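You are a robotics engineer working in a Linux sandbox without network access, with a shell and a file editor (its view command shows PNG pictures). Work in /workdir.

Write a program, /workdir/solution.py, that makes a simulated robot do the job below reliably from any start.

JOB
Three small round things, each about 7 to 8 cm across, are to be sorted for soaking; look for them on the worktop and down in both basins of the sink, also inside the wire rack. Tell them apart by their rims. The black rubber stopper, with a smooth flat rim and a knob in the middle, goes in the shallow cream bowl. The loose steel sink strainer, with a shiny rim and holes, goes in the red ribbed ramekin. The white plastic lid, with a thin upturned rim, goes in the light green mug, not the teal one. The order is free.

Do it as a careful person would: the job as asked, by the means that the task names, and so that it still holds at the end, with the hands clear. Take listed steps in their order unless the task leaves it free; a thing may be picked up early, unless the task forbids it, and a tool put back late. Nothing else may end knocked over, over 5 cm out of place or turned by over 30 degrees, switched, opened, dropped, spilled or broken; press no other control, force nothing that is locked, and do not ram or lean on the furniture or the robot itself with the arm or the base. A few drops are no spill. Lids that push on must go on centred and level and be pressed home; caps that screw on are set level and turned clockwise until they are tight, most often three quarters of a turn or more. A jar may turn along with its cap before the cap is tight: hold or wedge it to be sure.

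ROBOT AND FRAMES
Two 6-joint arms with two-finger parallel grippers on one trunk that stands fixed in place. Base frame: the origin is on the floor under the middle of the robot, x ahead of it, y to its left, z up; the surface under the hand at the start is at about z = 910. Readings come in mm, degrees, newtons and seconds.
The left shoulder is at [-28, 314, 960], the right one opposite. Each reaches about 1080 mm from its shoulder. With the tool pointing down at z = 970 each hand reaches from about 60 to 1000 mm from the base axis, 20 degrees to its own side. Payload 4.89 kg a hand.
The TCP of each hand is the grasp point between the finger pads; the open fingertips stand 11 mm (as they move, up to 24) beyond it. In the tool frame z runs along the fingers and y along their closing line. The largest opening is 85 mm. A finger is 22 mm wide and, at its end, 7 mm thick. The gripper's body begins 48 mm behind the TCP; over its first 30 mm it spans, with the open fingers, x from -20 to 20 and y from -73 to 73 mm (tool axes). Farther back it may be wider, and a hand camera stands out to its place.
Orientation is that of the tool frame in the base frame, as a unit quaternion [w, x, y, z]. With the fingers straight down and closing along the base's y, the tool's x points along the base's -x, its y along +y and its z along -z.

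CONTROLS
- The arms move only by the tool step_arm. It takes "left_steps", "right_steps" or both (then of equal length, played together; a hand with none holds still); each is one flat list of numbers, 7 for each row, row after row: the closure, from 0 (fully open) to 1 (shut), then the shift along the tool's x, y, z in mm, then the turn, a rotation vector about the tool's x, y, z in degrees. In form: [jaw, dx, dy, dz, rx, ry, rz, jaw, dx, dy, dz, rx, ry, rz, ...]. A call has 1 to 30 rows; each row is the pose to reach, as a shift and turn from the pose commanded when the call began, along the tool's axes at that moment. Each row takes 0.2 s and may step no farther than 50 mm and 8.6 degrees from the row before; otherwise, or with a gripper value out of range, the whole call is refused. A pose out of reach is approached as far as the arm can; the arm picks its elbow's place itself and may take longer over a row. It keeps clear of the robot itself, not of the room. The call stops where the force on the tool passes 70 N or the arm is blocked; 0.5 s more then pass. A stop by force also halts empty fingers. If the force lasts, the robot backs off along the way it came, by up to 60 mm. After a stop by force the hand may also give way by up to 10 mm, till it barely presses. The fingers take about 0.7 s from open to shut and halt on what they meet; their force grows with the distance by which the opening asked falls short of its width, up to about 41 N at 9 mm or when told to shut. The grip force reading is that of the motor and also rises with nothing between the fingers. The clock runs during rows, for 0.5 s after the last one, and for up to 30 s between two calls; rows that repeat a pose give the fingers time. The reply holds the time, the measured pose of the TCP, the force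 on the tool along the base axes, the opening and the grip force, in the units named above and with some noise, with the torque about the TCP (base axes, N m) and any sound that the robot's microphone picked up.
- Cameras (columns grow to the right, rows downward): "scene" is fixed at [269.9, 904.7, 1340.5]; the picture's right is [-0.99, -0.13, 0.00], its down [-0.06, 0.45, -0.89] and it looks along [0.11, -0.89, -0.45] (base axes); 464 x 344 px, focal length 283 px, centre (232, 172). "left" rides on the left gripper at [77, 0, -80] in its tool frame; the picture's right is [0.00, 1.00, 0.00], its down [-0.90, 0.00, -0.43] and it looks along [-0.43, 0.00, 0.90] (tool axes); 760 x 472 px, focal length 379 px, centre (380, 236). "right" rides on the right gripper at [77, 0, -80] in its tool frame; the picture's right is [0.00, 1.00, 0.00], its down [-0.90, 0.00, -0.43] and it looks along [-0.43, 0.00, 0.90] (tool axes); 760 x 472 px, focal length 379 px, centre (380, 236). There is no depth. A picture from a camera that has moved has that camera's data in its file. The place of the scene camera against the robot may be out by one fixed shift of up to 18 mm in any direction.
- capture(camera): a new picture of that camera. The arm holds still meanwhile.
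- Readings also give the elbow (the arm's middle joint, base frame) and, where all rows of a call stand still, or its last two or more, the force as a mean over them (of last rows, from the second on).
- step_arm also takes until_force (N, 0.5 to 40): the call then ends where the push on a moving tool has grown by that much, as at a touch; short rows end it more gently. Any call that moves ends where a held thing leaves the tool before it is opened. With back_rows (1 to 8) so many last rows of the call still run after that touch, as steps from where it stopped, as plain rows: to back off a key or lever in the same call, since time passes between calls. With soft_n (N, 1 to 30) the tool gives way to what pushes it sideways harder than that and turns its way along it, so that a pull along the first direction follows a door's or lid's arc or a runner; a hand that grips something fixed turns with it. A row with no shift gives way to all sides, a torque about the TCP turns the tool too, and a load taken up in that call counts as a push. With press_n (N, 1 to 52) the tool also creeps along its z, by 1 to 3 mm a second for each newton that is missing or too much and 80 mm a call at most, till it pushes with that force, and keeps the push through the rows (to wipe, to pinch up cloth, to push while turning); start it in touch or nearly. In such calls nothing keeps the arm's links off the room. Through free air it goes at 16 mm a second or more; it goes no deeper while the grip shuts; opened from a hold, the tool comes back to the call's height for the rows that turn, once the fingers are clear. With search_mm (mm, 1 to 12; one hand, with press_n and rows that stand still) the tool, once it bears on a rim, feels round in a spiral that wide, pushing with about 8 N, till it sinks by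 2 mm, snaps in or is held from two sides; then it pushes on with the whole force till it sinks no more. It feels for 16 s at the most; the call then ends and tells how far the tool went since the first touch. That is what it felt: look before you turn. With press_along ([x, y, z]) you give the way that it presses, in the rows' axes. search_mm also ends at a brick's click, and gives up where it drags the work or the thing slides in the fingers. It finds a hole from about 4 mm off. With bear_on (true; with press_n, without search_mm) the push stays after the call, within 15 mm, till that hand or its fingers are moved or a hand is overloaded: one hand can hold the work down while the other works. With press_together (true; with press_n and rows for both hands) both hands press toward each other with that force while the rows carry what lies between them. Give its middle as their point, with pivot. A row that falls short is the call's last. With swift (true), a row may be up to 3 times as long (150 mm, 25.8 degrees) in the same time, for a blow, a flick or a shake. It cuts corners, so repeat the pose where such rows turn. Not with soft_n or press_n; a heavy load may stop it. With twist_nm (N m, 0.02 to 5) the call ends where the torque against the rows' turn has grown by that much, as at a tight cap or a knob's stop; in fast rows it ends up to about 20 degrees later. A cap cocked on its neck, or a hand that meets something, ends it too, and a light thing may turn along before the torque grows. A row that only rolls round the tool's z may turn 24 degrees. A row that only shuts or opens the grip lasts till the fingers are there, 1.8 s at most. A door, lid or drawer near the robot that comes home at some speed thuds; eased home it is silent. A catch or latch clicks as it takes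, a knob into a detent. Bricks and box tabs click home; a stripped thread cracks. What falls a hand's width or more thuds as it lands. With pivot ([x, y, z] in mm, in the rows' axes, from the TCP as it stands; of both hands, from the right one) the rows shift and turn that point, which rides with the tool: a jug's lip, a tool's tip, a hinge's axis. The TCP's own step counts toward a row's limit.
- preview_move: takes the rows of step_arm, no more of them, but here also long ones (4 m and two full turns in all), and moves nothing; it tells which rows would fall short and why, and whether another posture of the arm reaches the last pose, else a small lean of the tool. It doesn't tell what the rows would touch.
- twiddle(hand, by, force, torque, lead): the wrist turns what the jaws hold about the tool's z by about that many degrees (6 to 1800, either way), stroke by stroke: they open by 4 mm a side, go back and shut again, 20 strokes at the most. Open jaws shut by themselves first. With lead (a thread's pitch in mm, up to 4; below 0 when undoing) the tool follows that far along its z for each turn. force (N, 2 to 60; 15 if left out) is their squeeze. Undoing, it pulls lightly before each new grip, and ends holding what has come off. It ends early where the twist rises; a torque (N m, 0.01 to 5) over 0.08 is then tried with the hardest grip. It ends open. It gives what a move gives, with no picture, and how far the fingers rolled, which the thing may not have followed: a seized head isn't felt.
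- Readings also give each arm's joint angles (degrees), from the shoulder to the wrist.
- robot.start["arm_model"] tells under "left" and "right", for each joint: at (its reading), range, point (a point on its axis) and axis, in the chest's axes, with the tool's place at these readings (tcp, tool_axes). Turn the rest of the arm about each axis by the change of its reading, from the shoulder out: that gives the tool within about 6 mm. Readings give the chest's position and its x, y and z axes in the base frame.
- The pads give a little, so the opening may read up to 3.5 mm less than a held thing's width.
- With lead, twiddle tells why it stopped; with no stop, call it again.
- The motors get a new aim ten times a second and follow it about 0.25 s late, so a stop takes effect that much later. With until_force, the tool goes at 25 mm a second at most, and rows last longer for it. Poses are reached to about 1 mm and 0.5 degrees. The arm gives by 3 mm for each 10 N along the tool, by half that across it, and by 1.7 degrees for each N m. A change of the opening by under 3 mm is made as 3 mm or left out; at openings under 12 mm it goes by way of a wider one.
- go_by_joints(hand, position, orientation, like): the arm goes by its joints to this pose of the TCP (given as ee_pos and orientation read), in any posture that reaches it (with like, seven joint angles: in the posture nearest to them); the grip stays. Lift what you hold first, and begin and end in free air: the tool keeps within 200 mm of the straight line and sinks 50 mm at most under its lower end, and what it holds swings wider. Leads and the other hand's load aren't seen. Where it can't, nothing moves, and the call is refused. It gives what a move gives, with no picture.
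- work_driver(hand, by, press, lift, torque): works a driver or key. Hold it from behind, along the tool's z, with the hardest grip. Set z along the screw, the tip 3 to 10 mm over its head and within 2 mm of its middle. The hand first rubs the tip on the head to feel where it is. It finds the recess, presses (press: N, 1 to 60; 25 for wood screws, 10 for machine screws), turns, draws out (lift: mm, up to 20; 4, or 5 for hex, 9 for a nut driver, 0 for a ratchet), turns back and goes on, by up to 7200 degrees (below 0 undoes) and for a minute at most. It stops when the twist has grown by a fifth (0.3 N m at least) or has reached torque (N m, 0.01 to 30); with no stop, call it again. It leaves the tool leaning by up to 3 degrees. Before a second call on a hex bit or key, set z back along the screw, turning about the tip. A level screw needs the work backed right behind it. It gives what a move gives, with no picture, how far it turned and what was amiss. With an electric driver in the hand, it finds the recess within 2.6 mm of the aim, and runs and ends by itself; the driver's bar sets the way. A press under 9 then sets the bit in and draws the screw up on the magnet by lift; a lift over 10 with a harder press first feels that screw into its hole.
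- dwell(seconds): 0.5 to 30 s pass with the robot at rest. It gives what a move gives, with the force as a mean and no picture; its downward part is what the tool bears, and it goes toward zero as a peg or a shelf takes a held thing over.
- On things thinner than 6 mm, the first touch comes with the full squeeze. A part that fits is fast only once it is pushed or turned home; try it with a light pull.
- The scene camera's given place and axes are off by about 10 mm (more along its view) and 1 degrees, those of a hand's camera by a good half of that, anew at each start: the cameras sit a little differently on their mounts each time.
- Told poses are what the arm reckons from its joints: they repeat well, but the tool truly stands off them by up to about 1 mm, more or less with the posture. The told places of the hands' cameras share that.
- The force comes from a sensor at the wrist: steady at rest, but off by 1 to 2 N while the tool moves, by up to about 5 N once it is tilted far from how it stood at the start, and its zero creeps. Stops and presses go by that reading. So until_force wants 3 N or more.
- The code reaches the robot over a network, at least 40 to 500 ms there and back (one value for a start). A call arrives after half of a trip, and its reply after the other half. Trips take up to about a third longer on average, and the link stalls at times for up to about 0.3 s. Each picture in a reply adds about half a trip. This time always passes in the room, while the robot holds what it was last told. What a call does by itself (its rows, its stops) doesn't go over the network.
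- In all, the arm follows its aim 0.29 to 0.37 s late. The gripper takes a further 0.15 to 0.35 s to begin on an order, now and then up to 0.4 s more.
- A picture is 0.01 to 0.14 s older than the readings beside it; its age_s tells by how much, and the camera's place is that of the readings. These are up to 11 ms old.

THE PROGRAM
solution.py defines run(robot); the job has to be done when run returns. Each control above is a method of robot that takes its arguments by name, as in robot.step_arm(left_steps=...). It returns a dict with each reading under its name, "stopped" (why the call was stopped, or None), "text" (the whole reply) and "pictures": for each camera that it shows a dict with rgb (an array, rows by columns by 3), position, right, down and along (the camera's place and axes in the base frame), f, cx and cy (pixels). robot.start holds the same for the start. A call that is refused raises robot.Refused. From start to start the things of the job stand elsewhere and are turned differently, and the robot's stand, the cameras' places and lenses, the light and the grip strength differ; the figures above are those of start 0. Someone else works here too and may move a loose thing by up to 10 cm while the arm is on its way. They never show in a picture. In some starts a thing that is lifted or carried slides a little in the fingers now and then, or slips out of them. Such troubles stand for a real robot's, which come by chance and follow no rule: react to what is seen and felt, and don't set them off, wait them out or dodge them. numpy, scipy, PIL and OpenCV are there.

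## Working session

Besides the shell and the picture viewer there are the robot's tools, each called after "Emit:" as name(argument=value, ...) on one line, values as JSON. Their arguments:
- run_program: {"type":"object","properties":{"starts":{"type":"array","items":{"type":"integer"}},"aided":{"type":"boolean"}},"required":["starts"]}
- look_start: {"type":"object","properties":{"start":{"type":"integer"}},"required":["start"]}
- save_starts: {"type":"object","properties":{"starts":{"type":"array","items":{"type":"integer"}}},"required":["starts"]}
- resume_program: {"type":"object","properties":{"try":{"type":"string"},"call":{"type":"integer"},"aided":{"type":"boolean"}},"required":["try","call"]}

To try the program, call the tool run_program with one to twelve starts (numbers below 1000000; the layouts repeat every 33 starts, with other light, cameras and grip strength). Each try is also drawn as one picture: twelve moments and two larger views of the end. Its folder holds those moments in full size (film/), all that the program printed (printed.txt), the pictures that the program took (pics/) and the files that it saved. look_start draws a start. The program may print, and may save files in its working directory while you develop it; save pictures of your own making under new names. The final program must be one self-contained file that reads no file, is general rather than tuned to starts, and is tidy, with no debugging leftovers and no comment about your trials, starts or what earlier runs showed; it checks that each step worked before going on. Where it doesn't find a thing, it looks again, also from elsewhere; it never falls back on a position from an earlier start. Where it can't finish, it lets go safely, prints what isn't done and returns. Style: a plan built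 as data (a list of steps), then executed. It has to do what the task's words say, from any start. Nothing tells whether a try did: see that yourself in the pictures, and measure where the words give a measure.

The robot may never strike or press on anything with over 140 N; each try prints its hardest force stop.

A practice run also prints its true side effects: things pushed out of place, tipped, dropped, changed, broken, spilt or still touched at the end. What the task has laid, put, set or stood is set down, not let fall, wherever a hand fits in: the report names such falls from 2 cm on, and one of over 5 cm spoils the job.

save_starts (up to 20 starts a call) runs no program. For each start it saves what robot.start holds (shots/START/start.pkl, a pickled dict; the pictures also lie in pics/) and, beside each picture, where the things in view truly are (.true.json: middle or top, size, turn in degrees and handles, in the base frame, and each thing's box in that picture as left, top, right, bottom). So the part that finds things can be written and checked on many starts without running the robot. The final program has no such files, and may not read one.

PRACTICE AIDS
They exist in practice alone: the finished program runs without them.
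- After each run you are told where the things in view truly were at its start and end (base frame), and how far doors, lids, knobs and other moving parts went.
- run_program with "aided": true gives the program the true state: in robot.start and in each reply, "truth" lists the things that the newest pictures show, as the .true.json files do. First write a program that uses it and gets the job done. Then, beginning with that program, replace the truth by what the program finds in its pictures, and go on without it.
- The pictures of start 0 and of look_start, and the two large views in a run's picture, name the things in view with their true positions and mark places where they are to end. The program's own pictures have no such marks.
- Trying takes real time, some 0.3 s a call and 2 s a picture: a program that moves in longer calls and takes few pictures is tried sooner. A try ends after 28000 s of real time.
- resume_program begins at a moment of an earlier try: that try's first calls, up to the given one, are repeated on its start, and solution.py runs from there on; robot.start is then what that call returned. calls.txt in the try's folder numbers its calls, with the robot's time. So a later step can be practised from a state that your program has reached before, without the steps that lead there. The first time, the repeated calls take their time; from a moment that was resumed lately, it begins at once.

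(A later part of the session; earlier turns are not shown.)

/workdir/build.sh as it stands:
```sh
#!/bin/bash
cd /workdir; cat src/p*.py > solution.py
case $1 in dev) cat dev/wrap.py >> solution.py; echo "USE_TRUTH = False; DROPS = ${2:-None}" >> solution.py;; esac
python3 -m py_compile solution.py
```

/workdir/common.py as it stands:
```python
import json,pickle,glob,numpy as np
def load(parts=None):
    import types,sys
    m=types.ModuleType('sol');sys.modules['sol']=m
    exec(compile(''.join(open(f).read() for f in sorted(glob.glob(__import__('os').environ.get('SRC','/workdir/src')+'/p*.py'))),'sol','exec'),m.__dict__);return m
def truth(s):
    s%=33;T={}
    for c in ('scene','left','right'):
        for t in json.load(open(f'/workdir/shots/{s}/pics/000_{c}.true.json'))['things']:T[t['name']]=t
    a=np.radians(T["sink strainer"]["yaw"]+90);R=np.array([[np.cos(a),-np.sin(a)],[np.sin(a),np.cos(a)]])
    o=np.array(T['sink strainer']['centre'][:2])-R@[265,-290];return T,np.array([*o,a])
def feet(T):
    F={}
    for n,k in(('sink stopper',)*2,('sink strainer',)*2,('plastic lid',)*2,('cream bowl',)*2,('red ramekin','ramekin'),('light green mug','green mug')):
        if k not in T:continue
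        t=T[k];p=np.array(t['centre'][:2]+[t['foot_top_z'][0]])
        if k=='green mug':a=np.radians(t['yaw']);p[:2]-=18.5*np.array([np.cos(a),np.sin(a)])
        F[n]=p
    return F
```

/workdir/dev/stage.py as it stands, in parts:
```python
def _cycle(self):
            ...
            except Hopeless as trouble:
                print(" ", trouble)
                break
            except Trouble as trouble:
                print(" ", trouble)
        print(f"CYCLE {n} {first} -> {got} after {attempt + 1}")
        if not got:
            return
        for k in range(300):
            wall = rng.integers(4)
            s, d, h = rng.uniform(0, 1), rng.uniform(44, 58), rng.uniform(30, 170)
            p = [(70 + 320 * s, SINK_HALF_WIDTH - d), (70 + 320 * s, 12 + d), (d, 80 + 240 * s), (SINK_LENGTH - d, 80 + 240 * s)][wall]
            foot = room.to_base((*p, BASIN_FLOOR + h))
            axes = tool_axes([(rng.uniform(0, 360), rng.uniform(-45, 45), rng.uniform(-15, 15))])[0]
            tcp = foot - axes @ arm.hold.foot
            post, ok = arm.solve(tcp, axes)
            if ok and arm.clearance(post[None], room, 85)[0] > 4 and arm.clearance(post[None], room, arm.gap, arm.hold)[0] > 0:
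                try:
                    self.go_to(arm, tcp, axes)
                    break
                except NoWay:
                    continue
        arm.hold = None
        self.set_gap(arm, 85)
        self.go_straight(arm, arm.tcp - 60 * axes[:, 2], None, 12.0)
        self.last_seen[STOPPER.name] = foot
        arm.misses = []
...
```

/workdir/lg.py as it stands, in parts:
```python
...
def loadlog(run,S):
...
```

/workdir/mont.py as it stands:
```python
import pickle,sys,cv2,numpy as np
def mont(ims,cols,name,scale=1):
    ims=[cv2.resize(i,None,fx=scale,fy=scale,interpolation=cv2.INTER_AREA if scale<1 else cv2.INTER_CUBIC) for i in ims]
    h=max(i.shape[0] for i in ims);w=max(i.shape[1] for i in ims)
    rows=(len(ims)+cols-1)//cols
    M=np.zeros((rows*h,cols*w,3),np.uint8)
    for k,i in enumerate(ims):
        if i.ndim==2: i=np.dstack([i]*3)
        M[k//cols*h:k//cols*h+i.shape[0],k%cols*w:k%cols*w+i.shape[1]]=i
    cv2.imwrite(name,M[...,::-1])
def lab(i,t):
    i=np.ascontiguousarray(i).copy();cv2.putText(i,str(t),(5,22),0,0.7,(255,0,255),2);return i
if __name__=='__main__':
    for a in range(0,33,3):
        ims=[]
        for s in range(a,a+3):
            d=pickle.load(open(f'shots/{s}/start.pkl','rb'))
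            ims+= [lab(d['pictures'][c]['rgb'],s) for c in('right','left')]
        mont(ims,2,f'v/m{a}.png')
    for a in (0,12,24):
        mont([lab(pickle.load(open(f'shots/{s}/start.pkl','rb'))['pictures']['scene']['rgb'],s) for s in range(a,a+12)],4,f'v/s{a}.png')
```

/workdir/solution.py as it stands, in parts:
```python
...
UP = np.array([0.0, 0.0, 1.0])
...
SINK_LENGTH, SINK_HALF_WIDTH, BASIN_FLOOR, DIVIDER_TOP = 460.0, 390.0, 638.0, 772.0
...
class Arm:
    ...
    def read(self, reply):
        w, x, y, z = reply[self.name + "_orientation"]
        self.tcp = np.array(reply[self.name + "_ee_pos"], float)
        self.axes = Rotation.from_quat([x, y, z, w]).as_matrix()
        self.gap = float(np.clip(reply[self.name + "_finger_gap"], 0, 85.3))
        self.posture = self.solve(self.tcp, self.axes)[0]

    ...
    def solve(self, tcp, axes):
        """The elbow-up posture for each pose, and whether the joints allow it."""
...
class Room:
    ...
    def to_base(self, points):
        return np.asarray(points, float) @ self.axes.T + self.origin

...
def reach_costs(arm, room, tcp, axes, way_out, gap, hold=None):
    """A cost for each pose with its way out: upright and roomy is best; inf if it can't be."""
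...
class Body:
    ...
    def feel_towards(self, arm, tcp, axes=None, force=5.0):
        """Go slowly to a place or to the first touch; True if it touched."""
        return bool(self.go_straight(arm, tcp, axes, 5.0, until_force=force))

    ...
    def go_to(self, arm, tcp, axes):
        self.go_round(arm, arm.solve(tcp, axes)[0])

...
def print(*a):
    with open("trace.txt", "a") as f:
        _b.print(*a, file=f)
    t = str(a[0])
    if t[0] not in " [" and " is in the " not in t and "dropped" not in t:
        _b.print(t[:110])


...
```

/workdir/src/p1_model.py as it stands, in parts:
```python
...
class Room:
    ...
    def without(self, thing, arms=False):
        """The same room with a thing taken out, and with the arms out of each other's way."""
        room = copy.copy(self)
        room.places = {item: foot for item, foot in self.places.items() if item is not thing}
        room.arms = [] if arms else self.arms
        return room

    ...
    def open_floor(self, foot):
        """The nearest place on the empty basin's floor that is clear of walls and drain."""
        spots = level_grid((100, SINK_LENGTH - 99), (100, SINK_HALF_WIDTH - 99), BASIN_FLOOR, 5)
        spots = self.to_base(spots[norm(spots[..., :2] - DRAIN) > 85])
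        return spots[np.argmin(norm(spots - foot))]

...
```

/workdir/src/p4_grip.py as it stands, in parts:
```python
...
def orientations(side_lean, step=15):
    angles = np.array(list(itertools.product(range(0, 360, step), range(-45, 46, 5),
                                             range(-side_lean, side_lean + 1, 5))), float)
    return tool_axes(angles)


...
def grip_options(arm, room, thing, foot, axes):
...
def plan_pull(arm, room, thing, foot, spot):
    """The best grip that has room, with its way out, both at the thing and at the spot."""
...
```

```bash
cd /workdir && python3 - <<'EOF'
s=open('dev/stage.py').read()
a=s.index("        for k in range(300):");b=s.index("        arm.hold = None\n")
s=s[:a]+'''        for k in range(3000):
            wall = n % 4 if k < 1500 else rng.integers(4)
            s, tilt = rng.uniform(0, 1), np.radians(rng.uniform(32, 42))
            p, away = [((110 + 240 * s, 335), (0, -1, 0)), ((110 + 130 * s, 50), (0, 1, 0)), ((55, 110 + 170 * s), (1, 0, 0)), ((405, 240 + 50 * s), (-1, 0, 0))][wall]
            up = room.axes @ (np.sin(tilt) * np.array(away) + np.cos(tilt) * UP)
            centre = room.to_base((*p, BASIN_FLOOR + 27))
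            turn = Rotation.from_rotvec(up * rng.uniform(0, 6.28)) * Rotation.align_vectors([up], [arm.hold.axes[:, 2]])[0]
            axes = turn.as_matrix()
            tcp = centre - 12.5 * up - axes @ arm.hold.foot
            post, ok = arm.solve(tcp, axes)
            if ok and reach_costs(arm, room, tcp[None], axes[None], -110 * axes[None, :, 2], 85)[0] < np.inf:
                try:
                    self.go_to(arm, tcp - 110 * axes[:, 2], axes)
                    self.feel_towards(arm, tcp, axes)
                    break
                except NoWay:
                    continue
        else:
            return print("no staging pose")
        foot = centre
'''+s[b:]
s=s.replace("arm.tcp - 60 * axes","arm.tcp - 100 * axes").replace("_N = 14","_N = 9")
open('dev/stage.py','w').write(s)
EOF
python3 mkres.py 029_start4130 dev/stage.py && python3 -m py_compile solution.py
```

```text
(no output)
```

Emit:
resume_program(try="029_start4130", call=68, aided=true)

```text
start 4130: the program ran to its end; ended at 574 s after 133 calls; force stops 0; side effects: none; picture: runs/055_start4130/film.png
truly, at the start (base frame, mm): sink stopper middle [801.0, 409.0, 650.0], turned 60.0 degrees; cream bowl middle [739.0, -351.0, 932.0], turned -57.0 degrees; sink strainer middle [787.0, -77.0, 671.0], turned -90.0 degrees; ramekin middle [581.0, -691.0, 933.0], turned -63.0 degrees; plastic lid middle [490.0, -401.0, 915.0], turned -72.0 degrees; green mug middle [718.0, -714.0, 955.0], turned 104.0 degrees
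truly, at the end (base frame, mm): sink stopper middle [924.0, 476.0, 651.0], turned -76.0 degrees; cream bowl middle [739.0, -351.0, 932.0], turned -57.0 degrees; sink strainer middle [787.0, -77.0, 671.0], turned -90.0 degrees; ramekin middle [581.0, -691.0, 933.0], turned -63.0 degrees; green mug middle [718.0, -714.0, 955.0], turned 104.0 degrees; sponge tray middle [1033.0, 389.0, 923.0], turned -89.0 degrees; grinding plate middle [852.0, 368.0, 507.0], turned to 0.0 degrees (shut 0.0, open 360.0); scrub sponge middle [1040.0, 382.0, 936.0]; mug middle [796.0, 87.0, 701.0], turned -152.0 degrees; wire dish rack middle [743.0, 23.0, 705.0], turned -89.0 degrees
truly, parts that move: tap spout turns from 0 (shut) to 60 (open) degrees: 0 at the start, 0 to 0 on the way, 0 at the end; temperature collar turns from 0 (shut) to 90 (open) degrees: -0 at the start, -0 to -0 on the way, -0 at the end; grinding plate turns from 0 (shut) to 360 (open) degrees: 0 at the start, 0 to 0 on the way, 0 at the end; right sink cupboard door turns from 0 (shut) to 108 (open) degrees: 0 at the start, 0 to 0 on the way, 0 at the end
CYCLE 0 (array([122.,  49., 658.]), 150) -> True after 3
CYCLE 1 (array([206., 332., 659.]), 144) -> True after 1
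CYCLE 2 (array([164.,  52., 657.]), 158) -> True after 2
CYCLE 3 (array([ 62., 239., 650.]), 180) -> True after 2
CYCLE 4 (array([405., 260., 651.]), 180) -> False after 8
[]
```

```bash
cd /workdir && grep -v "set_gap.*85\.[0-9] F\|\] search" runs/055_start4130/trace.txt | cut -c1-200 | head -150
```

```text
[4 t230 cpu2] look_for ['sink stopper']  -> False
      pic 2 upturned sink stopper 0.39 [643.6 266.1 638. ] err [ 1.6  2.1 19. ] at [122.  49. 619.] tilt 150
[6 t236 cpu0] look_for ['sink stopper']  -> True
      pic 3 upturned sink stopper 0.38 [643.5 266.6 638. ] err [ 1.5  2.6 19. ] at [122.  49. 619.] tilt 150
[8 t238 cpu0] look_for ['sink stopper']  -> True
[12 t256 cpu0] feel_towards [] left tcp [648.9 269.7 672.6] lean 25 gap 85.3 F [-0.5, -0.7, 0.0] aim [644.8 268.9 667.6] -> False
[13 t258 cpu0] set_gap [] left tcp [642.5 272.  676.5] lean 25 gap 37.1 F [-9.4, 7.5, 23.7] 
   call 14 STOPPED stopped in row 8 (left hand): the held thing left the tool; the commanded pose is now the measured one 23.8 80.3
[14 t260 cpu0] feel_towards [] left tcp [649.4 299.5 675.3] lean 25 gap 23.8 F [-0.3, -1.3, -0.2] aim [643.8 320.2 684.5] -> raised
[16 t266 cpu1] draw_out ['sink stopper']  -> raised
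  the sink stopper had to be drawn away from the wall
      pic 4 upturned sink stopper 0.44 [675.5 277.2 638. ] err [0.5 1.2 0. ] at [155.  61. 638.] tilt 180
[18 t271 cpu1] look_for ['sink stopper']  -> True
      pic 5 upturned sink stopper 0.51 [676.1 276.9 638. ] err [1.1 0.9 0. ] at [155.  61. 638.] tilt 180
[20 t278 cpu1] look_for ['sink stopper']  -> True
[25 t297 cpu0] feel_towards [] left tcp [677.1 278.3 667.7] lean 20 gap 85.3 F [0.1, -0.4, 0.8] aim [677.  278.6 667.3] -> False
[26 t300 cpu0] set_gap [] left tcp [677.1 279.4 670.7] lean 20 gap 54.7 F [-2.2, 1.8, 9.4] 
[27 t302 cpu0] feel_towards [] left tcp [675.7 316.6 675. ] lean 20 gap 54.4 F [0.1, -0.8, -0.9] aim [675.9 317.4 678.7] -> False
[29 t308 cpu1] draw_out ['sink stopper']  -> raised
  the sink stopper had to be drawn away from the wall
      pic 6 upturned sink stopper 0.49 [673.2 313.5 638. ] err [0.2 1.5 0. ] at [153.  97. 638.] tilt 180
[31 t312 cpu1] look_for ['sink stopper']  -> True
      pic 7 sink stopper 0.40 [678.9 311.9 638. ] err [ 5.9 -0.1  0. ] at [153.  97. 638.] tilt 180
      pic 7 upturned sink stopper 0.95 [673.5 313.3 638. ] err [0.5 1.3 0. ] at [153.  97. 638.] tilt 180
[36 t326 cpu0] feel_towards [] left tcp [660.6 326.7 666.9] lean 15 gap 85.0 F [0.3, -0.5, 0.7] aim [660.4 326.5 666.8] -> False
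[37 t328 cpu0] set_gap [] left tcp [661.1 325.7 670.8] lean 15 gap 54.4 F [1.6, -0.8, 7.9] 
[38 t332 cpu0] take ['sink stopper'] left tcp [685.7 301.2 801.9] lean 15 gap 54.0 F [0.1, 0.3, -0.2] 
CYCLE 0 (array([122.,  49., 658.]), 150) -> True after 3
[40 t341 cpu0] feel_towards [] left tcp [706.4 535.2 679.2] lean 40 gap 54.0 F [0.7, 0.4, 0.9] aim [705.8 535.  679. ] -> False
      pic 9 upturned sink stopper 0.46 [723.6 535.1 638. ] err [ -1.4 -11.9  22. ] at [206. 332. 616.] tilt 144
[46 t354 cpu1] look_for ['sink stopper']  -> True
      pic 10 sink stopper 0.46 [726.2 533.  638. ] err [  1.2 -14.   22. ] at [206. 332. 616.] tilt 144
      pic 10 upturned sink stopper 0.75 [723.6 534.7 638. ] err [ -1.4 -12.3  22. ] at [206. 332. 616.] tilt 144
[50 t366 cpu0] feel_towards [] left tcp [719.4 549.7 670.9] lean 45 gap 85.3 F [0.2, -0.3, 1.5] aim [718.4 554.1 667.2] -> True
[51 t368 cpu0] set_gap [] left tcp [721.1 545.8 674.2] lean 45 gap 55.4 F [2.4, -10.9, 6.7] 
[52 t372 cpu1] take ['sink stopper'] left tcp [746.  453.5 769.4] lean 45 gap 55.4 F [0.8, 0.4, 0.5] 
CYCLE 1 (array([206., 332., 659.]), 144) -> True after 1
[54 t381 cpu0] feel_towards [] left tcp [676.4 285.6 679.6] lean 32 gap 55.4 F [0.4, -0.4, 0.8] aim [676.  284.9 679.8] -> False
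      pic 11 upturned sink stopper 0.45 [684.3 269.4 638. ] err [0.3 2.4 9. ] at [164.  52. 629.] tilt 158
[58 t392 cpu2] look_for ['sink stopper']  -> True
      pic 12 upturned sink stopper 0.46 [684.8 268.  638. ] err [0.8 1.  9. ] at [164.  52. 629.] tilt 158
[60 t396 cpu1] look_for ['sink stopper']  -> True
[64 t415 cpu0] feel_towards [] left tcp [686.  269.3 667.8] lean 20 gap 85.3 F [0.2, 0.0, 0.4] aim [685.7 269.6 667.3] -> False
[65 t417 cpu0] set_gap [] left tcp [684.8 271.6 677.3] lean 20 gap 38.2 F [-8.4, 4.1, 23.2] 
   call 66 STOPPED stopped in row 9 (left hand): the held thing left the tool; the commanded pose is now the measured one 34.9 80.3
[66 t419 cpu0] feel_towards [] left tcp [685.4 308.9 673.9] lean 20 gap 34.9 F [0.1, -0.7, -0.2] aim [684.9 318.6 685.3] -> raised
[68 t425 cpu1] draw_out ['sink stopper']  -> raised
  the sink stopper had to be drawn away from the wall
      pic 13 upturned sink stopper 0.40 [709.3 284.6 638. ] err [0.3 1.6 0. ] at [189.  68. 638.] tilt 180
[70 t429 cpu1] look_for ['sink stopper']  -> True
      pic 14 sink stopper 0.43 [711.6 304.1 638. ] err [ 2.6 21.1  0. ] at [189.  68. 638.] tilt 180
      pic 14 upturned sink stopper 0.88 [709.4 284.9 638. ] err [0.4 1.9 0. ] at [189.  68. 638.] tilt 180
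[75 t445 cpu0] feel_towards [] left tcp [703.9 267.7 668.1] lean 25 gap 85.3 F [0.0, -1.1, 0.1] aim [704.7 267.5 667.6] -> False
[76 t447 cpu0] set_gap [] left tcp [704.7 268.9 672. ] lean 25 gap 54.7 F [-2.2, 0.9, 11.4] 
[77 t451 cpu1] take ['sink stopper'] left tcp [719.6 325.5 793.9] lean 25 gap 54.7 F [-0.1, -1.2, -0.9] 
CYCLE 2 (array([164.,  52., 657.]), 158) -> True after 2
[80 t466 cpu0] feel_towards [] left tcp [593.4 463.  676.3] lean 36 gap 54.7 F [1.2, 0.6, 1.5] aim [593.8 463.3 676.8] -> False
      pic 15 upturned sink stopper 0.48 [581.9 455.1 638. ] err [0.9 1.1 0. ] at [ 62. 239. 638.] tilt 180
[84 t474 cpu1] look_for ['sink stopper']  -> True
      pic 16 upturned sink stopper 0.49 [582.2 455.1 638. ] err [1.2 1.1 0. ] at [ 62. 239. 638.] tilt 180
[86 t478 cpu0] look_for ['sink stopper']  -> True
[90 t491 cpu0] feel_towards [] left tcp [585.3 452.3 667.5] lean 35 gap 85.3 F [0.9, 0.3, 1.6] aim [585.6 453.1 667.7] -> False
[91 t493 cpu0] set_gap [] left tcp [586.9 452.  670.3] lean 35 gap 53.6 F [2.5, -1.8, 10.4] 
[92 t496 cpu0] feel_towards [] left tcp [623.2 452.1 676. ] lean 35 gap 53.6 F [0.5, -0.3, 1.2] aim [624.2 451.7 678.3] -> False
[94 t502 cpu0] draw_out ['sink stopper']  -> raised
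  the sink stopper had to be drawn away from the wall
      pic 17 upturned sink stopper 0.58 [618.1 456.2 638. ] err [ 1.1  0.2 -5. ] at [ 98. 241. 643.] tilt 180
[96 t504 cpu1] look_for ['sink stopper']  -> True
      pic 18 sink stopper 0.42 [612.3 458.1 638. ] err [-4.7  2.1 -5. ] at [ 98. 241. 643.] tilt 180
      pic 18 upturned sink stopper 1.03 [618.2 456.1 638. ] err [ 1.2  0.1 -5. ] at [ 98. 241. 643.] tilt 180
[101 t518 cpu0] feel_towards [] left tcp [601.9 465.5 668.2] lean 35 gap 85.3 F [1.2, 0.2, 1.8] aim [602.3 465.2 667.7] -> False
[102 t521 cpu0] set_gap [] left tcp [603.7 465.2 671.9] lean 35 gap 55.1 F [3.4, -0.7, 8.6] 
[103 t524 cpu1] take ['sink stopper'] left tcp [671.9 424.6 782.9] lean 35 gap 55.4 F [0.3, 0.3, 0.7] 
CYCLE 3 (array([ 62., 239., 650.]), 180) -> True after 2
[105 t533 cpu0] feel_towards [] left tcp [905.8 480.6 677.7] lean 34 gap 55.4 F [1.2, -0.1, -0.6] aim [905.5 480.2 678. ] -> False
      pic 19 upturned sink stopper 0.40 [925.3 477.6 638. ] err [1.3 1.6 0. ] at [405. 260. 638.] tilt 180
[109 t544 cpu1] look_for ['sink stopper']  -> True
      pic 20 upturned sink stopper 0.48 [925.3 477.2 638. ] err [1.3 1.2 0. ] at [405. 260. 638.] tilt 180
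[111 t547 cpu0] look_for ['sink stopper']  -> True
[111 t547 cpu0] draw_out ['sink stopper']  
[112 t549 cpu0] take ['sink stopper'] left tcp [876.5 429.  741.5] lean 24 gap 85.0 F [0.4, 0.3, 0.4] -> raised
  the left hand cannot get at the sink stopper
      pic 21 upturned sink stopper 0.48 [925.5 477.3 638. ] err [1.5 1.3 0. ] at [405. 260. 638.] tilt 180
[114 t551 cpu0] look_for ['sink stopper']  -> True
[114 t551 cpu1] draw_out ['sink stopper']  
[115 t553 cpu0] take ['sink stopper'] left tcp [876.5 429.  741.5] lean 24 gap 85.0 F [0.2, 0.2, 0.5] -> raised
  the left hand cannot get at the sink stopper
      pic 22 upturned sink stopper 0.50 [925.4 477.2 638. ] err [1.4 1.2 0. ] at [405. 260. 638.] tilt 180
[117 t554 cpu0] look_for ['sink stopper']  -> True
[117 t554 cpu0] draw_out ['sink stopper']  
[118 t556 cpu0] take ['sink stopper'] left tcp [877.6 429.5 741.6] lean 24 gap 85.0 F [-0.1, -0.2, 0.2] -> raised
  the left hand cannot get at the sink stopper
      pic 23 upturned sink stopper 0.49 [925.3 477.1 638. ] err [1.3 1.1 0. ] at [405. 260. 638.] tilt 180
[120 t558 cpu1] look_for ['sink stopper']  -> True
[120 t558 cpu1] draw_out ['sink stopper']  
[121 t560 cpu0] take ['sink stopper'] left tcp [877.8 428.4 740.6] lean 24 gap 85.0 F [0.1, 0.0, -0.4] -> raised
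  the left hand cannot get at the sink stopper
      pic 24 upturned sink stopper 0.50 [925.2 477.1 638. ] err [1.2 1.1 0. ] at [405. 260. 638.] tilt 180
[123 t562 cpu0] look_for ['sink stopper']  -> True
[123 t562 cpu0] draw_out ['sink stopper']  
[124 t563 cpu0] take ['sink stopper'] left tcp [876.4 429.1 741.7] lean 24 gap 85.0 F [0.7, 0.4, -0.8] -> raised
  the left hand cannot get at the sink stopper
      pic 25 upturned sink stopper 0.47 [925.2 477.2 638. ] err [1.2 1.2 0. ] at [405. 260. 638.] tilt 180
[126 t565 cpu0] look_for ['sink stopper']  -> True
[126 t565 cpu0] draw_out ['sink stopper']  
[127 t567 cpu0] take ['sink stopper'] left tcp [876.9 428.1 741.7] lean 24 gap 85.0 F [0.0, 0.1, -0.8] -> raised
  the left hand cannot get at the sink stopper
      pic 26 upturned sink stopper 0.49 [925.4 477.2 638. ] err [1.4 1.2 0. ] at [405. 260. 638.] tilt 180
[129 t568 cpu1] look_for ['sink stopper']  -> True
[129 t568 cpu1] draw_out ['sink stopper']  
[130 t571 cpu0] take ['sink stopper'] left tcp [877.3 429.3 740.8] lean 24 gap 85.0 F [0.4, 0.2, -0.5] -> raised
  the left hand cannot get at the sink stopper
      pic 27 upturned sink stopper 0.46 [925.5 477.2 638. ] err [1.5 1.2 0. ] at [405. 260. 638.] tilt 180
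[132 t572 cpu0] look_for ['sink stopper']  -> True
[132 t572 cpu1] draw_out ['sink stopper']  
[133 t574 cpu0] take ['sink stopper'] left tcp [877.3 429.4 741.9] lean 24 gap 85.0 F [0.5, 0.0, -0.6] -> raised
  the left hand cannot get at the sink stopper
CYCLE 4 (array([405., 260., 651.]), 180) -> False after 8
```

```bash
cd /workdir && cat > lean3.py <<'EOF'
from lg import *
import sys
S=load()
for run in sys.argv[1:]:
    V,room,A,D=loadlog(run,S)
    for a in A.values(): a.hold=None
    room=room.without(S.STOPPER,arms=True);room.places={}
    print(run,room.sink)
    arm=A['left'];seat=room.to_base((0,-500,910));mid=room.to_base((200,200,638))
    for a in (405,380,340,280,220,160,110,80,58):
        out=[]
        for b in (52,65,90,130,190,250,290,315,333):
            foot=room.to_base((a,b,638));spot=room.open_floor(foot)
            g=S.grip_options(arm,room,S.UPTURNED_STOPPER,foot,S.orientations(0))[0].min()
            k=S.grip_options(arm,room,S.STOPPER,foot,S.orientations(0))[0].min()
            l=S.grip_options(arm,room,S.LEANING_STOPPER,foot,S.orientations(0))[0].min()
            p=S.plan_pull(arm,room,S.LEANING_STOPPER,foot,spot).cost
            out.append(''.join(c if x<np.inf else '.' for c,x in zip('KULP',(k,g,l,p))))
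        print(a,' '.join(out[::-1]))
EOF
time python3 lean3.py 029_start4130 053_start4979 053_start4967
```

```text
029_start4130 [5.20112625e+02 2.14511270e+02 2.77094538e-03]
405 .... .... K... K.LP KULP KULP K.L. K... ....
380 K.LP KULP KULP KULP KULP KULP KULP K.LP K.LP
340 KULP KULP KULP KULP KULP KULP KULP KULP KULP
280 KULP KULP KULP KULP KULP KULP KULP KULP KULP
220 KULP KULP KULP KULP KULP KULP KULP KULP KULP
160 K.LP KULP KULP KULP KULP KULP KULP KULP K.LP
110 K.LP K.LP KULP KULP KULP KULP KULP K.LP K.L.
80 .... K.LP KULP KULP KULP KULP KULP K.LP K...
58 .... K... K.LP K.LP KULP KULP KULP K.L. K...
053_start4979 [3.20518209e+02 4.14311297e+02 2.87844774e-03]
405 K... K... K... K.LP KULP KULP K.L. K... ....
380 K.LP KULP KULP KULP KULP KULP KULP K.L. K.L.
340 KULP KULP KULP KULP KULP KULP KULP KULP KULP
280 KULP KULP KULP KULP KULP KULP KULP KULP K.LP
220 KULP KULP KULP KULP KULP KULP KULP K.LP K.LP
160 K.LP KULP KULP KULP KULP KULP KULP K.L. K...
110 .... K.LP K.LP KULP KULP KULP KULP K... ....
80 .... .... .... K.LP KULP KULP KULP K... ....
58 .... .... .... .... K.LP KULP KULP K... ....
053_start4967 [5.20148447e+02 5.13274844e+02 4.52470014e-04]
405 .... K... K.LP KULP KULP KULP K.LP K... K...
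380 K.LP K.LP KULP KULP KULP KULP KULP K.LP K.L.
340 KULP KULP KULP KULP KULP KULP KULP KULP KULP
280 KULP KULP KULP KULP KULP KULP KULP KULP KULP
220 K.LP KULP KULP KULP KULP KULP KULP KULP KULP
160 K.LP KULP KULP KULP KULP KULP KULP K.LP K.LP
110 .... K.LP KULP KULP KULP KULP KULP K.LP K...
80 .... .... K.LP KULP KULP KULP KULP K.LP K...
58 .... .... K... K.LP KULP KULP KULP K... ....
real	0m31.753s
user	0m29.475s
sys	0m2.370s
```

```bash
cd /workdir && ./build.sh && awk 'length>112' solution.py; mkdir -p dev/src_v056 && cp src/p*.py dev/src_v056/ && cat src/p2_view.py; python3 - <<'EOF'
import ast,re,collections
s=open('/workdir/solution.py').read();t=ast.parse(s)
words=collections.Counter(re.findall(r'[A-Za-z_]\w*',s))
for n in ast.walk(t):
    names=[]
    if isinstance(n,(ast.FunctionDef,ast.ClassDef)):names=[n.name]
    elif isinstance(n,ast.Name) and isinstance(n.ctx,ast.Store):names=[n.id]
    elif isinstance(n,ast.alias):names=[n.asname or n.name]
    for x in names:
        if words[x]<2:print('unused',x,n.lineno)
print(len(s.splitlines()),'lines'); print(re.findall(r'open\(|truth|pickle|debug|TODO',s))
EOF
```

```text
# ---------------------------------------------------------------- pictures

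class View:
    """A picture with its camera; a hand's picture knows what the hand itself hides."""

    def __init__(self, picture, arm=None):
        self.rgb, self.arm = picture["rgb"], arm
        self.focal = picture["f"]
        self.centre = np.array([picture["cx"], picture["cy"]]) - 0.5
        self.told_place = np.array(picture["position"], float)
        told = np.column_stack([picture["right"], picture["down"], picture["along"]])
        self.told_axes = Rotation.from_matrix(told).as_matrix()
        if arm:
            self.tcp, self.tool, self.gap, self.hold = arm.tcp, arm.axes, arm.gap, arm.hold

    def camera(self, mount=None):
        if mount is None:
            mount = self.arm.mount if self.arm else np.zeros(6)
        twist = Rotation.from_rotvec(mount[3:], degrees=True).as_matrix()
        return self.told_place + self.told_axes @ mount[:3], self.told_axes @ twist

    def project(self, points):
        place, axes = self.camera()
        rel = (points - place) @ axes
        return self.centre + self.focal * rel[..., :2] / np.maximum(rel[..., 2:], 1)

    def on_plane(self, pixels, z, mount=None):
        place, axes = self.camera(mount)
        rays = np.column_stack([(pixels - self.centre) / self.focal, np.ones(len(pixels))]) @ axes.T
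        return place + rays * (z - place[2]) / rays[:, 2:]

    def unhidden(self, with_load=False):
        """The pixels that show neither the fingers nor what they hold."""
        mask = np.ones(self.rgb.shape[:2], np.uint8)
        if not self.arm:
            return mask
        pad = 1.5 if self.arm.mount.any() else 10
        tip, half = finger_reach(self.gap), self.gap / 2
        sections = [(11, half, half + 8, tip), (11, half, half + 15, tip - 7),
                    (12, half, half + 16, tip - 36), (15, half - 1, half + 35, tip - 46),
                    (19, max(half - 22, 0), 76, -60)]
        solids = [np.array([(sx * (x + pad), side * y, z + pad) for x, y0, y1, z in pair
                            for sx in (-1, 1) for y in (y0 - pad, y1 + pad)])
                  for pair in zip(sections, sections[1:]) for side in (-1, 1)]
        if self.hold and not with_load:
            rim = circle(self.hold.thing.radius + 4, 24)
            body = np.vstack([rim - 4 * UP, rim + self.hold.thing.height * UP])
            solids.append(self.hold.foot + body @ self.hold.axes.T)
        for solid in solids:
            pixels = np.clip(self.project(self.tcp + solid @ self.tool.T), -3000, 3000)
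            cv2.fillConvexPoly(mask, cv2.convexHull(pixels.astype(np.int32)), 0)
        return mask

    def sample(self, points, with_load=False):
        """The colours at a grid of points, and which of them are in sight."""
        pixels = np.clip(self.project(points), -9, 9999).astype(np.float32)
        colour = cv2.remap(self.rgb, pixels, None, cv2.INTER_CUBIC, borderMode=cv2.BORDER_REPLICATE)
        seen = cv2.remap(self.unhidden(with_load), pixels, None, cv2.INTER_NEAREST)
        return colour.astype(np.float32), seen > 0


def blur(image, sigma):
    return cv2.GaussianBlur(image, (0, 0), sigma)


def slide(image, kernel):
    return cv2.filter2D(image.astype(np.float32), -1, kernel.astype(np.float32),
                        borderType=cv2.BORDER_CONSTANT)


def peak(score):
    """The row and column of a map's highest point, to a fraction of a cell."""
    i, j = np.unravel_index(np.argmax(score), score.shape)
    padded = np.pad(score, 1, mode="edge")
    lines = padded[i:i + 3, j + 1], padded[i + 1, j:j + 3]
    return np.array([i, j]) + [0.5 * (a - c) / min(a - 2 * b + c, -1e-9) for a, b, c in lines]


def worktop_inset(local):
    """How far places in the sink's frame lie inside the worktop's edges."""
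    a, b = local[..., 0], local[..., 1]
    hole = corner_distance(abs(a - SINK_LENGTH / 2) - SINK_LENGTH / 2, abs(b) - SINK_HALF_WIDTH)
    return np.minimum(hole, a - WORKTOP_FRONT)


def spot_sink(views):
    """The sink's rough pose: where a dark opening of its size lies in a bright worktop."""
    step = 10
    grid = level_grid((-600, 1800), (-1300, 1900), WORKTOP, step)
    evidence = np.zeros(grid.shape[:2], np.float32)
    for view in views:
        colour, seen = view.sample(grid)
        seen &= norm(grid - view.told_place) < 1400
        level = np.log(colour.min(-1) + 10)
        evidence += seen * np.clip(3 * (level - np.percentile(level[seen], 90) + 0.5), -1, 1)
    offsets = level_grid((-700, 701), (-700, 701), 0, step)
    middle, best = np.array([SINK_LENGTH / 2, 0, 0]), (-np.inf, None)
    for yaw in np.radians(np.arange(-75, 76, 2.5)):
        local = offsets @ turn_z(yaw) + middle
        a, b = local[..., 0], abs(local[..., 1])
        around = (a > WORKTOP_FRONT) & (a < SINK_LENGTH) & (b < SINK_HALF_WIDTH + 120)
        score = slide(evidence, around * np.where(worktop_inset(local) > 0, 1.0, -0.6))
        if score.max() > best[0]:
            origin = grid[0, 0] + np.append(peak(score) * step, 0) - turn_z(yaw) @ middle
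            best = score.max(), (origin[0], origin[1], yaw)
    return np.array(best[1])


def fit_sink(views, rough):
    """Refine the sink's pose on the bright worktop's edges: in front, and round the sink."""
    edge = [(0, b, -1, 0) for b in range(-350, 351, 10)]    # a place, and the way into the worktop
    edge += [(a, -SINK_HALF_WIDTH, 0, -1) for a in range(40, int(SINK_LENGTH) - 40, 5)]
    edge += [(WORKTOP_FRONT, b, 1, 0) for b in range(-1000, 351, 15)]
    edge = np.array(edge, float)
    edge, inward = np.pad(edge[:, :2], ((0, 0), (0, 1))), np.pad(edge[:, 2:], ((0, 0), (0, 1)))
    images = [(view, np.log(blur(view.rgb.min(-1).astype(np.float32), 1) + 10), view.unhidden())
              for view in views]
    scale = np.array([1, 1, 500])

    def mismatch(x, width):
        axes = turn_z(x[2] / scale[2])
        rim, normal = edge @ axes.T + [x[0], x[1], 0], inward @ axes.T
        total = np.sum((x - rough * scale) ** 2) / 800
        for view, level, mask in images:
            face_seen = dot(view.camera()[0] - rim, normal) < 0
            line = rim + np.where(face_seen, WORKTOP_UNDERSIDE, WORKTOP)[:, None] * UP
            steps = np.array([-1, -0.6, -0.2, 0.2, 0.6, 1])[:, None, None] * width
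            pixels = np.clip(view.project(line + steps * normal), -9, 9999).astype(np.float32)
            values = cv2.remap(level, pixels, None, cv2.INTER_LINEAR)
            seen = cv2.remap(mask, pixels, None, cv2.INTER_NEAREST).all(0)
            total -= np.sum(seen * np.tanh(values[3:].mean(0) - values[:3].mean(0)))
        return total

    def refined(x):
        for width in (40, 15, 6):
            simplex = x + np.vstack([np.zeros(3), np.eye(3) * width / 2])
            x = optimize.minimize(mismatch, x, (width,), "Nelder-Mead",
                                  options={"initial_simplex": simplex, "xatol": 0.2, "fatol": 0.2}).x
        return x

    guesses = rough * scale + level_grid((-120, 121), (-120, 121), 0, 20).reshape(-1, 3) @ turn_z(rough[2]).T
    guesses = [rough * scale, *sorted(guesses, key=lambda x: mismatch(x, 30))[:4]]
    return min(map(refined, guesses), key=lambda x: mismatch(x, 6)) / scale


def speckle_matches(views, room, reach):
    """Pixels in pairs of views that show the same speckles of the worktop."""
    half = 22
    local = level_grid((WORKTOP_FRONT, 460), (-1050, 0), WORKTOP, 1)
    grid, flats = room.to_base(local), []
    for view in views:
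        colour, seen = view.sample(grid)
        level = np.log(colour.mean(-1) + 20)
        usable = seen & (worktop_inset(local) > 12) & (norm(grid - view.camera()[0]) < 650)
        flats.append((view, np.clip(blur(level, 1.2) - blur(level, 4), -0.04, 0.04),
                      ndimage.minimum_filter(usable, 2 * half + 9)))
    border, matches = half + reach, []
    for (one, flat_1, ok_1), (two, flat_2, ok_2) in itertools.combinations(flats, 2):
        found = []
        for i in range(border, grid.shape[0] - border, 36):
            for j in range(border, grid.shape[1] - border, 36):
                if not (ok_1[i, j] and ok_2[i, j]):
                    continue
                patch = flat_1[i - half:i + half + 1, j - half:j + half + 1]
                area = flat_2[i - border:i + border + 1, j - border:j + border + 1]
                score = cv2.matchTemplate(area, patch, cv2.TM_CCOEFF_NORMED)
                if score.max() > 0.6:
                    shift = room.axes @ np.append(peak(score) - reach, 0)
                    found.append((one.project(grid[i, j]), two.project(grid[i, j] + shift)))
        if len(found) >= 5:
            matches.append((one, two, *np.swapaxes(found, 0, 1)))
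    return matches


def fit_mount(arm, views, room):
    """Correct the hand camera's mount so that its views of the worktop agree; True if they do."""
    for reach, scales in ((30, (6, 2, 0.7)), (5, (0.4,))):
        matches = speckle_matches(views, room, reach)
        if len(matches) < 3:
            return False

        def errors(mount):
            gaps = [one.on_plane(p, WORKTOP, mount) - two.on_plane(q, WORKTOP, mount)
                    for one, two, p, q in matches]
            return np.concatenate([np.vstack(gaps)[:, :2].ravel(), mount / [30, 30, 30, 3, 3, 3]])

        for scale in scales:
            arm.mount = optimize.least_squares(errors, arm.mount, loss="cauchy", f_scale=scale).x
    return np.sum(abs(errors(arm.mount)) < 0.6) > max(100, 0.5 * len(errors(arm.mount)))


1684 lines
[]
```

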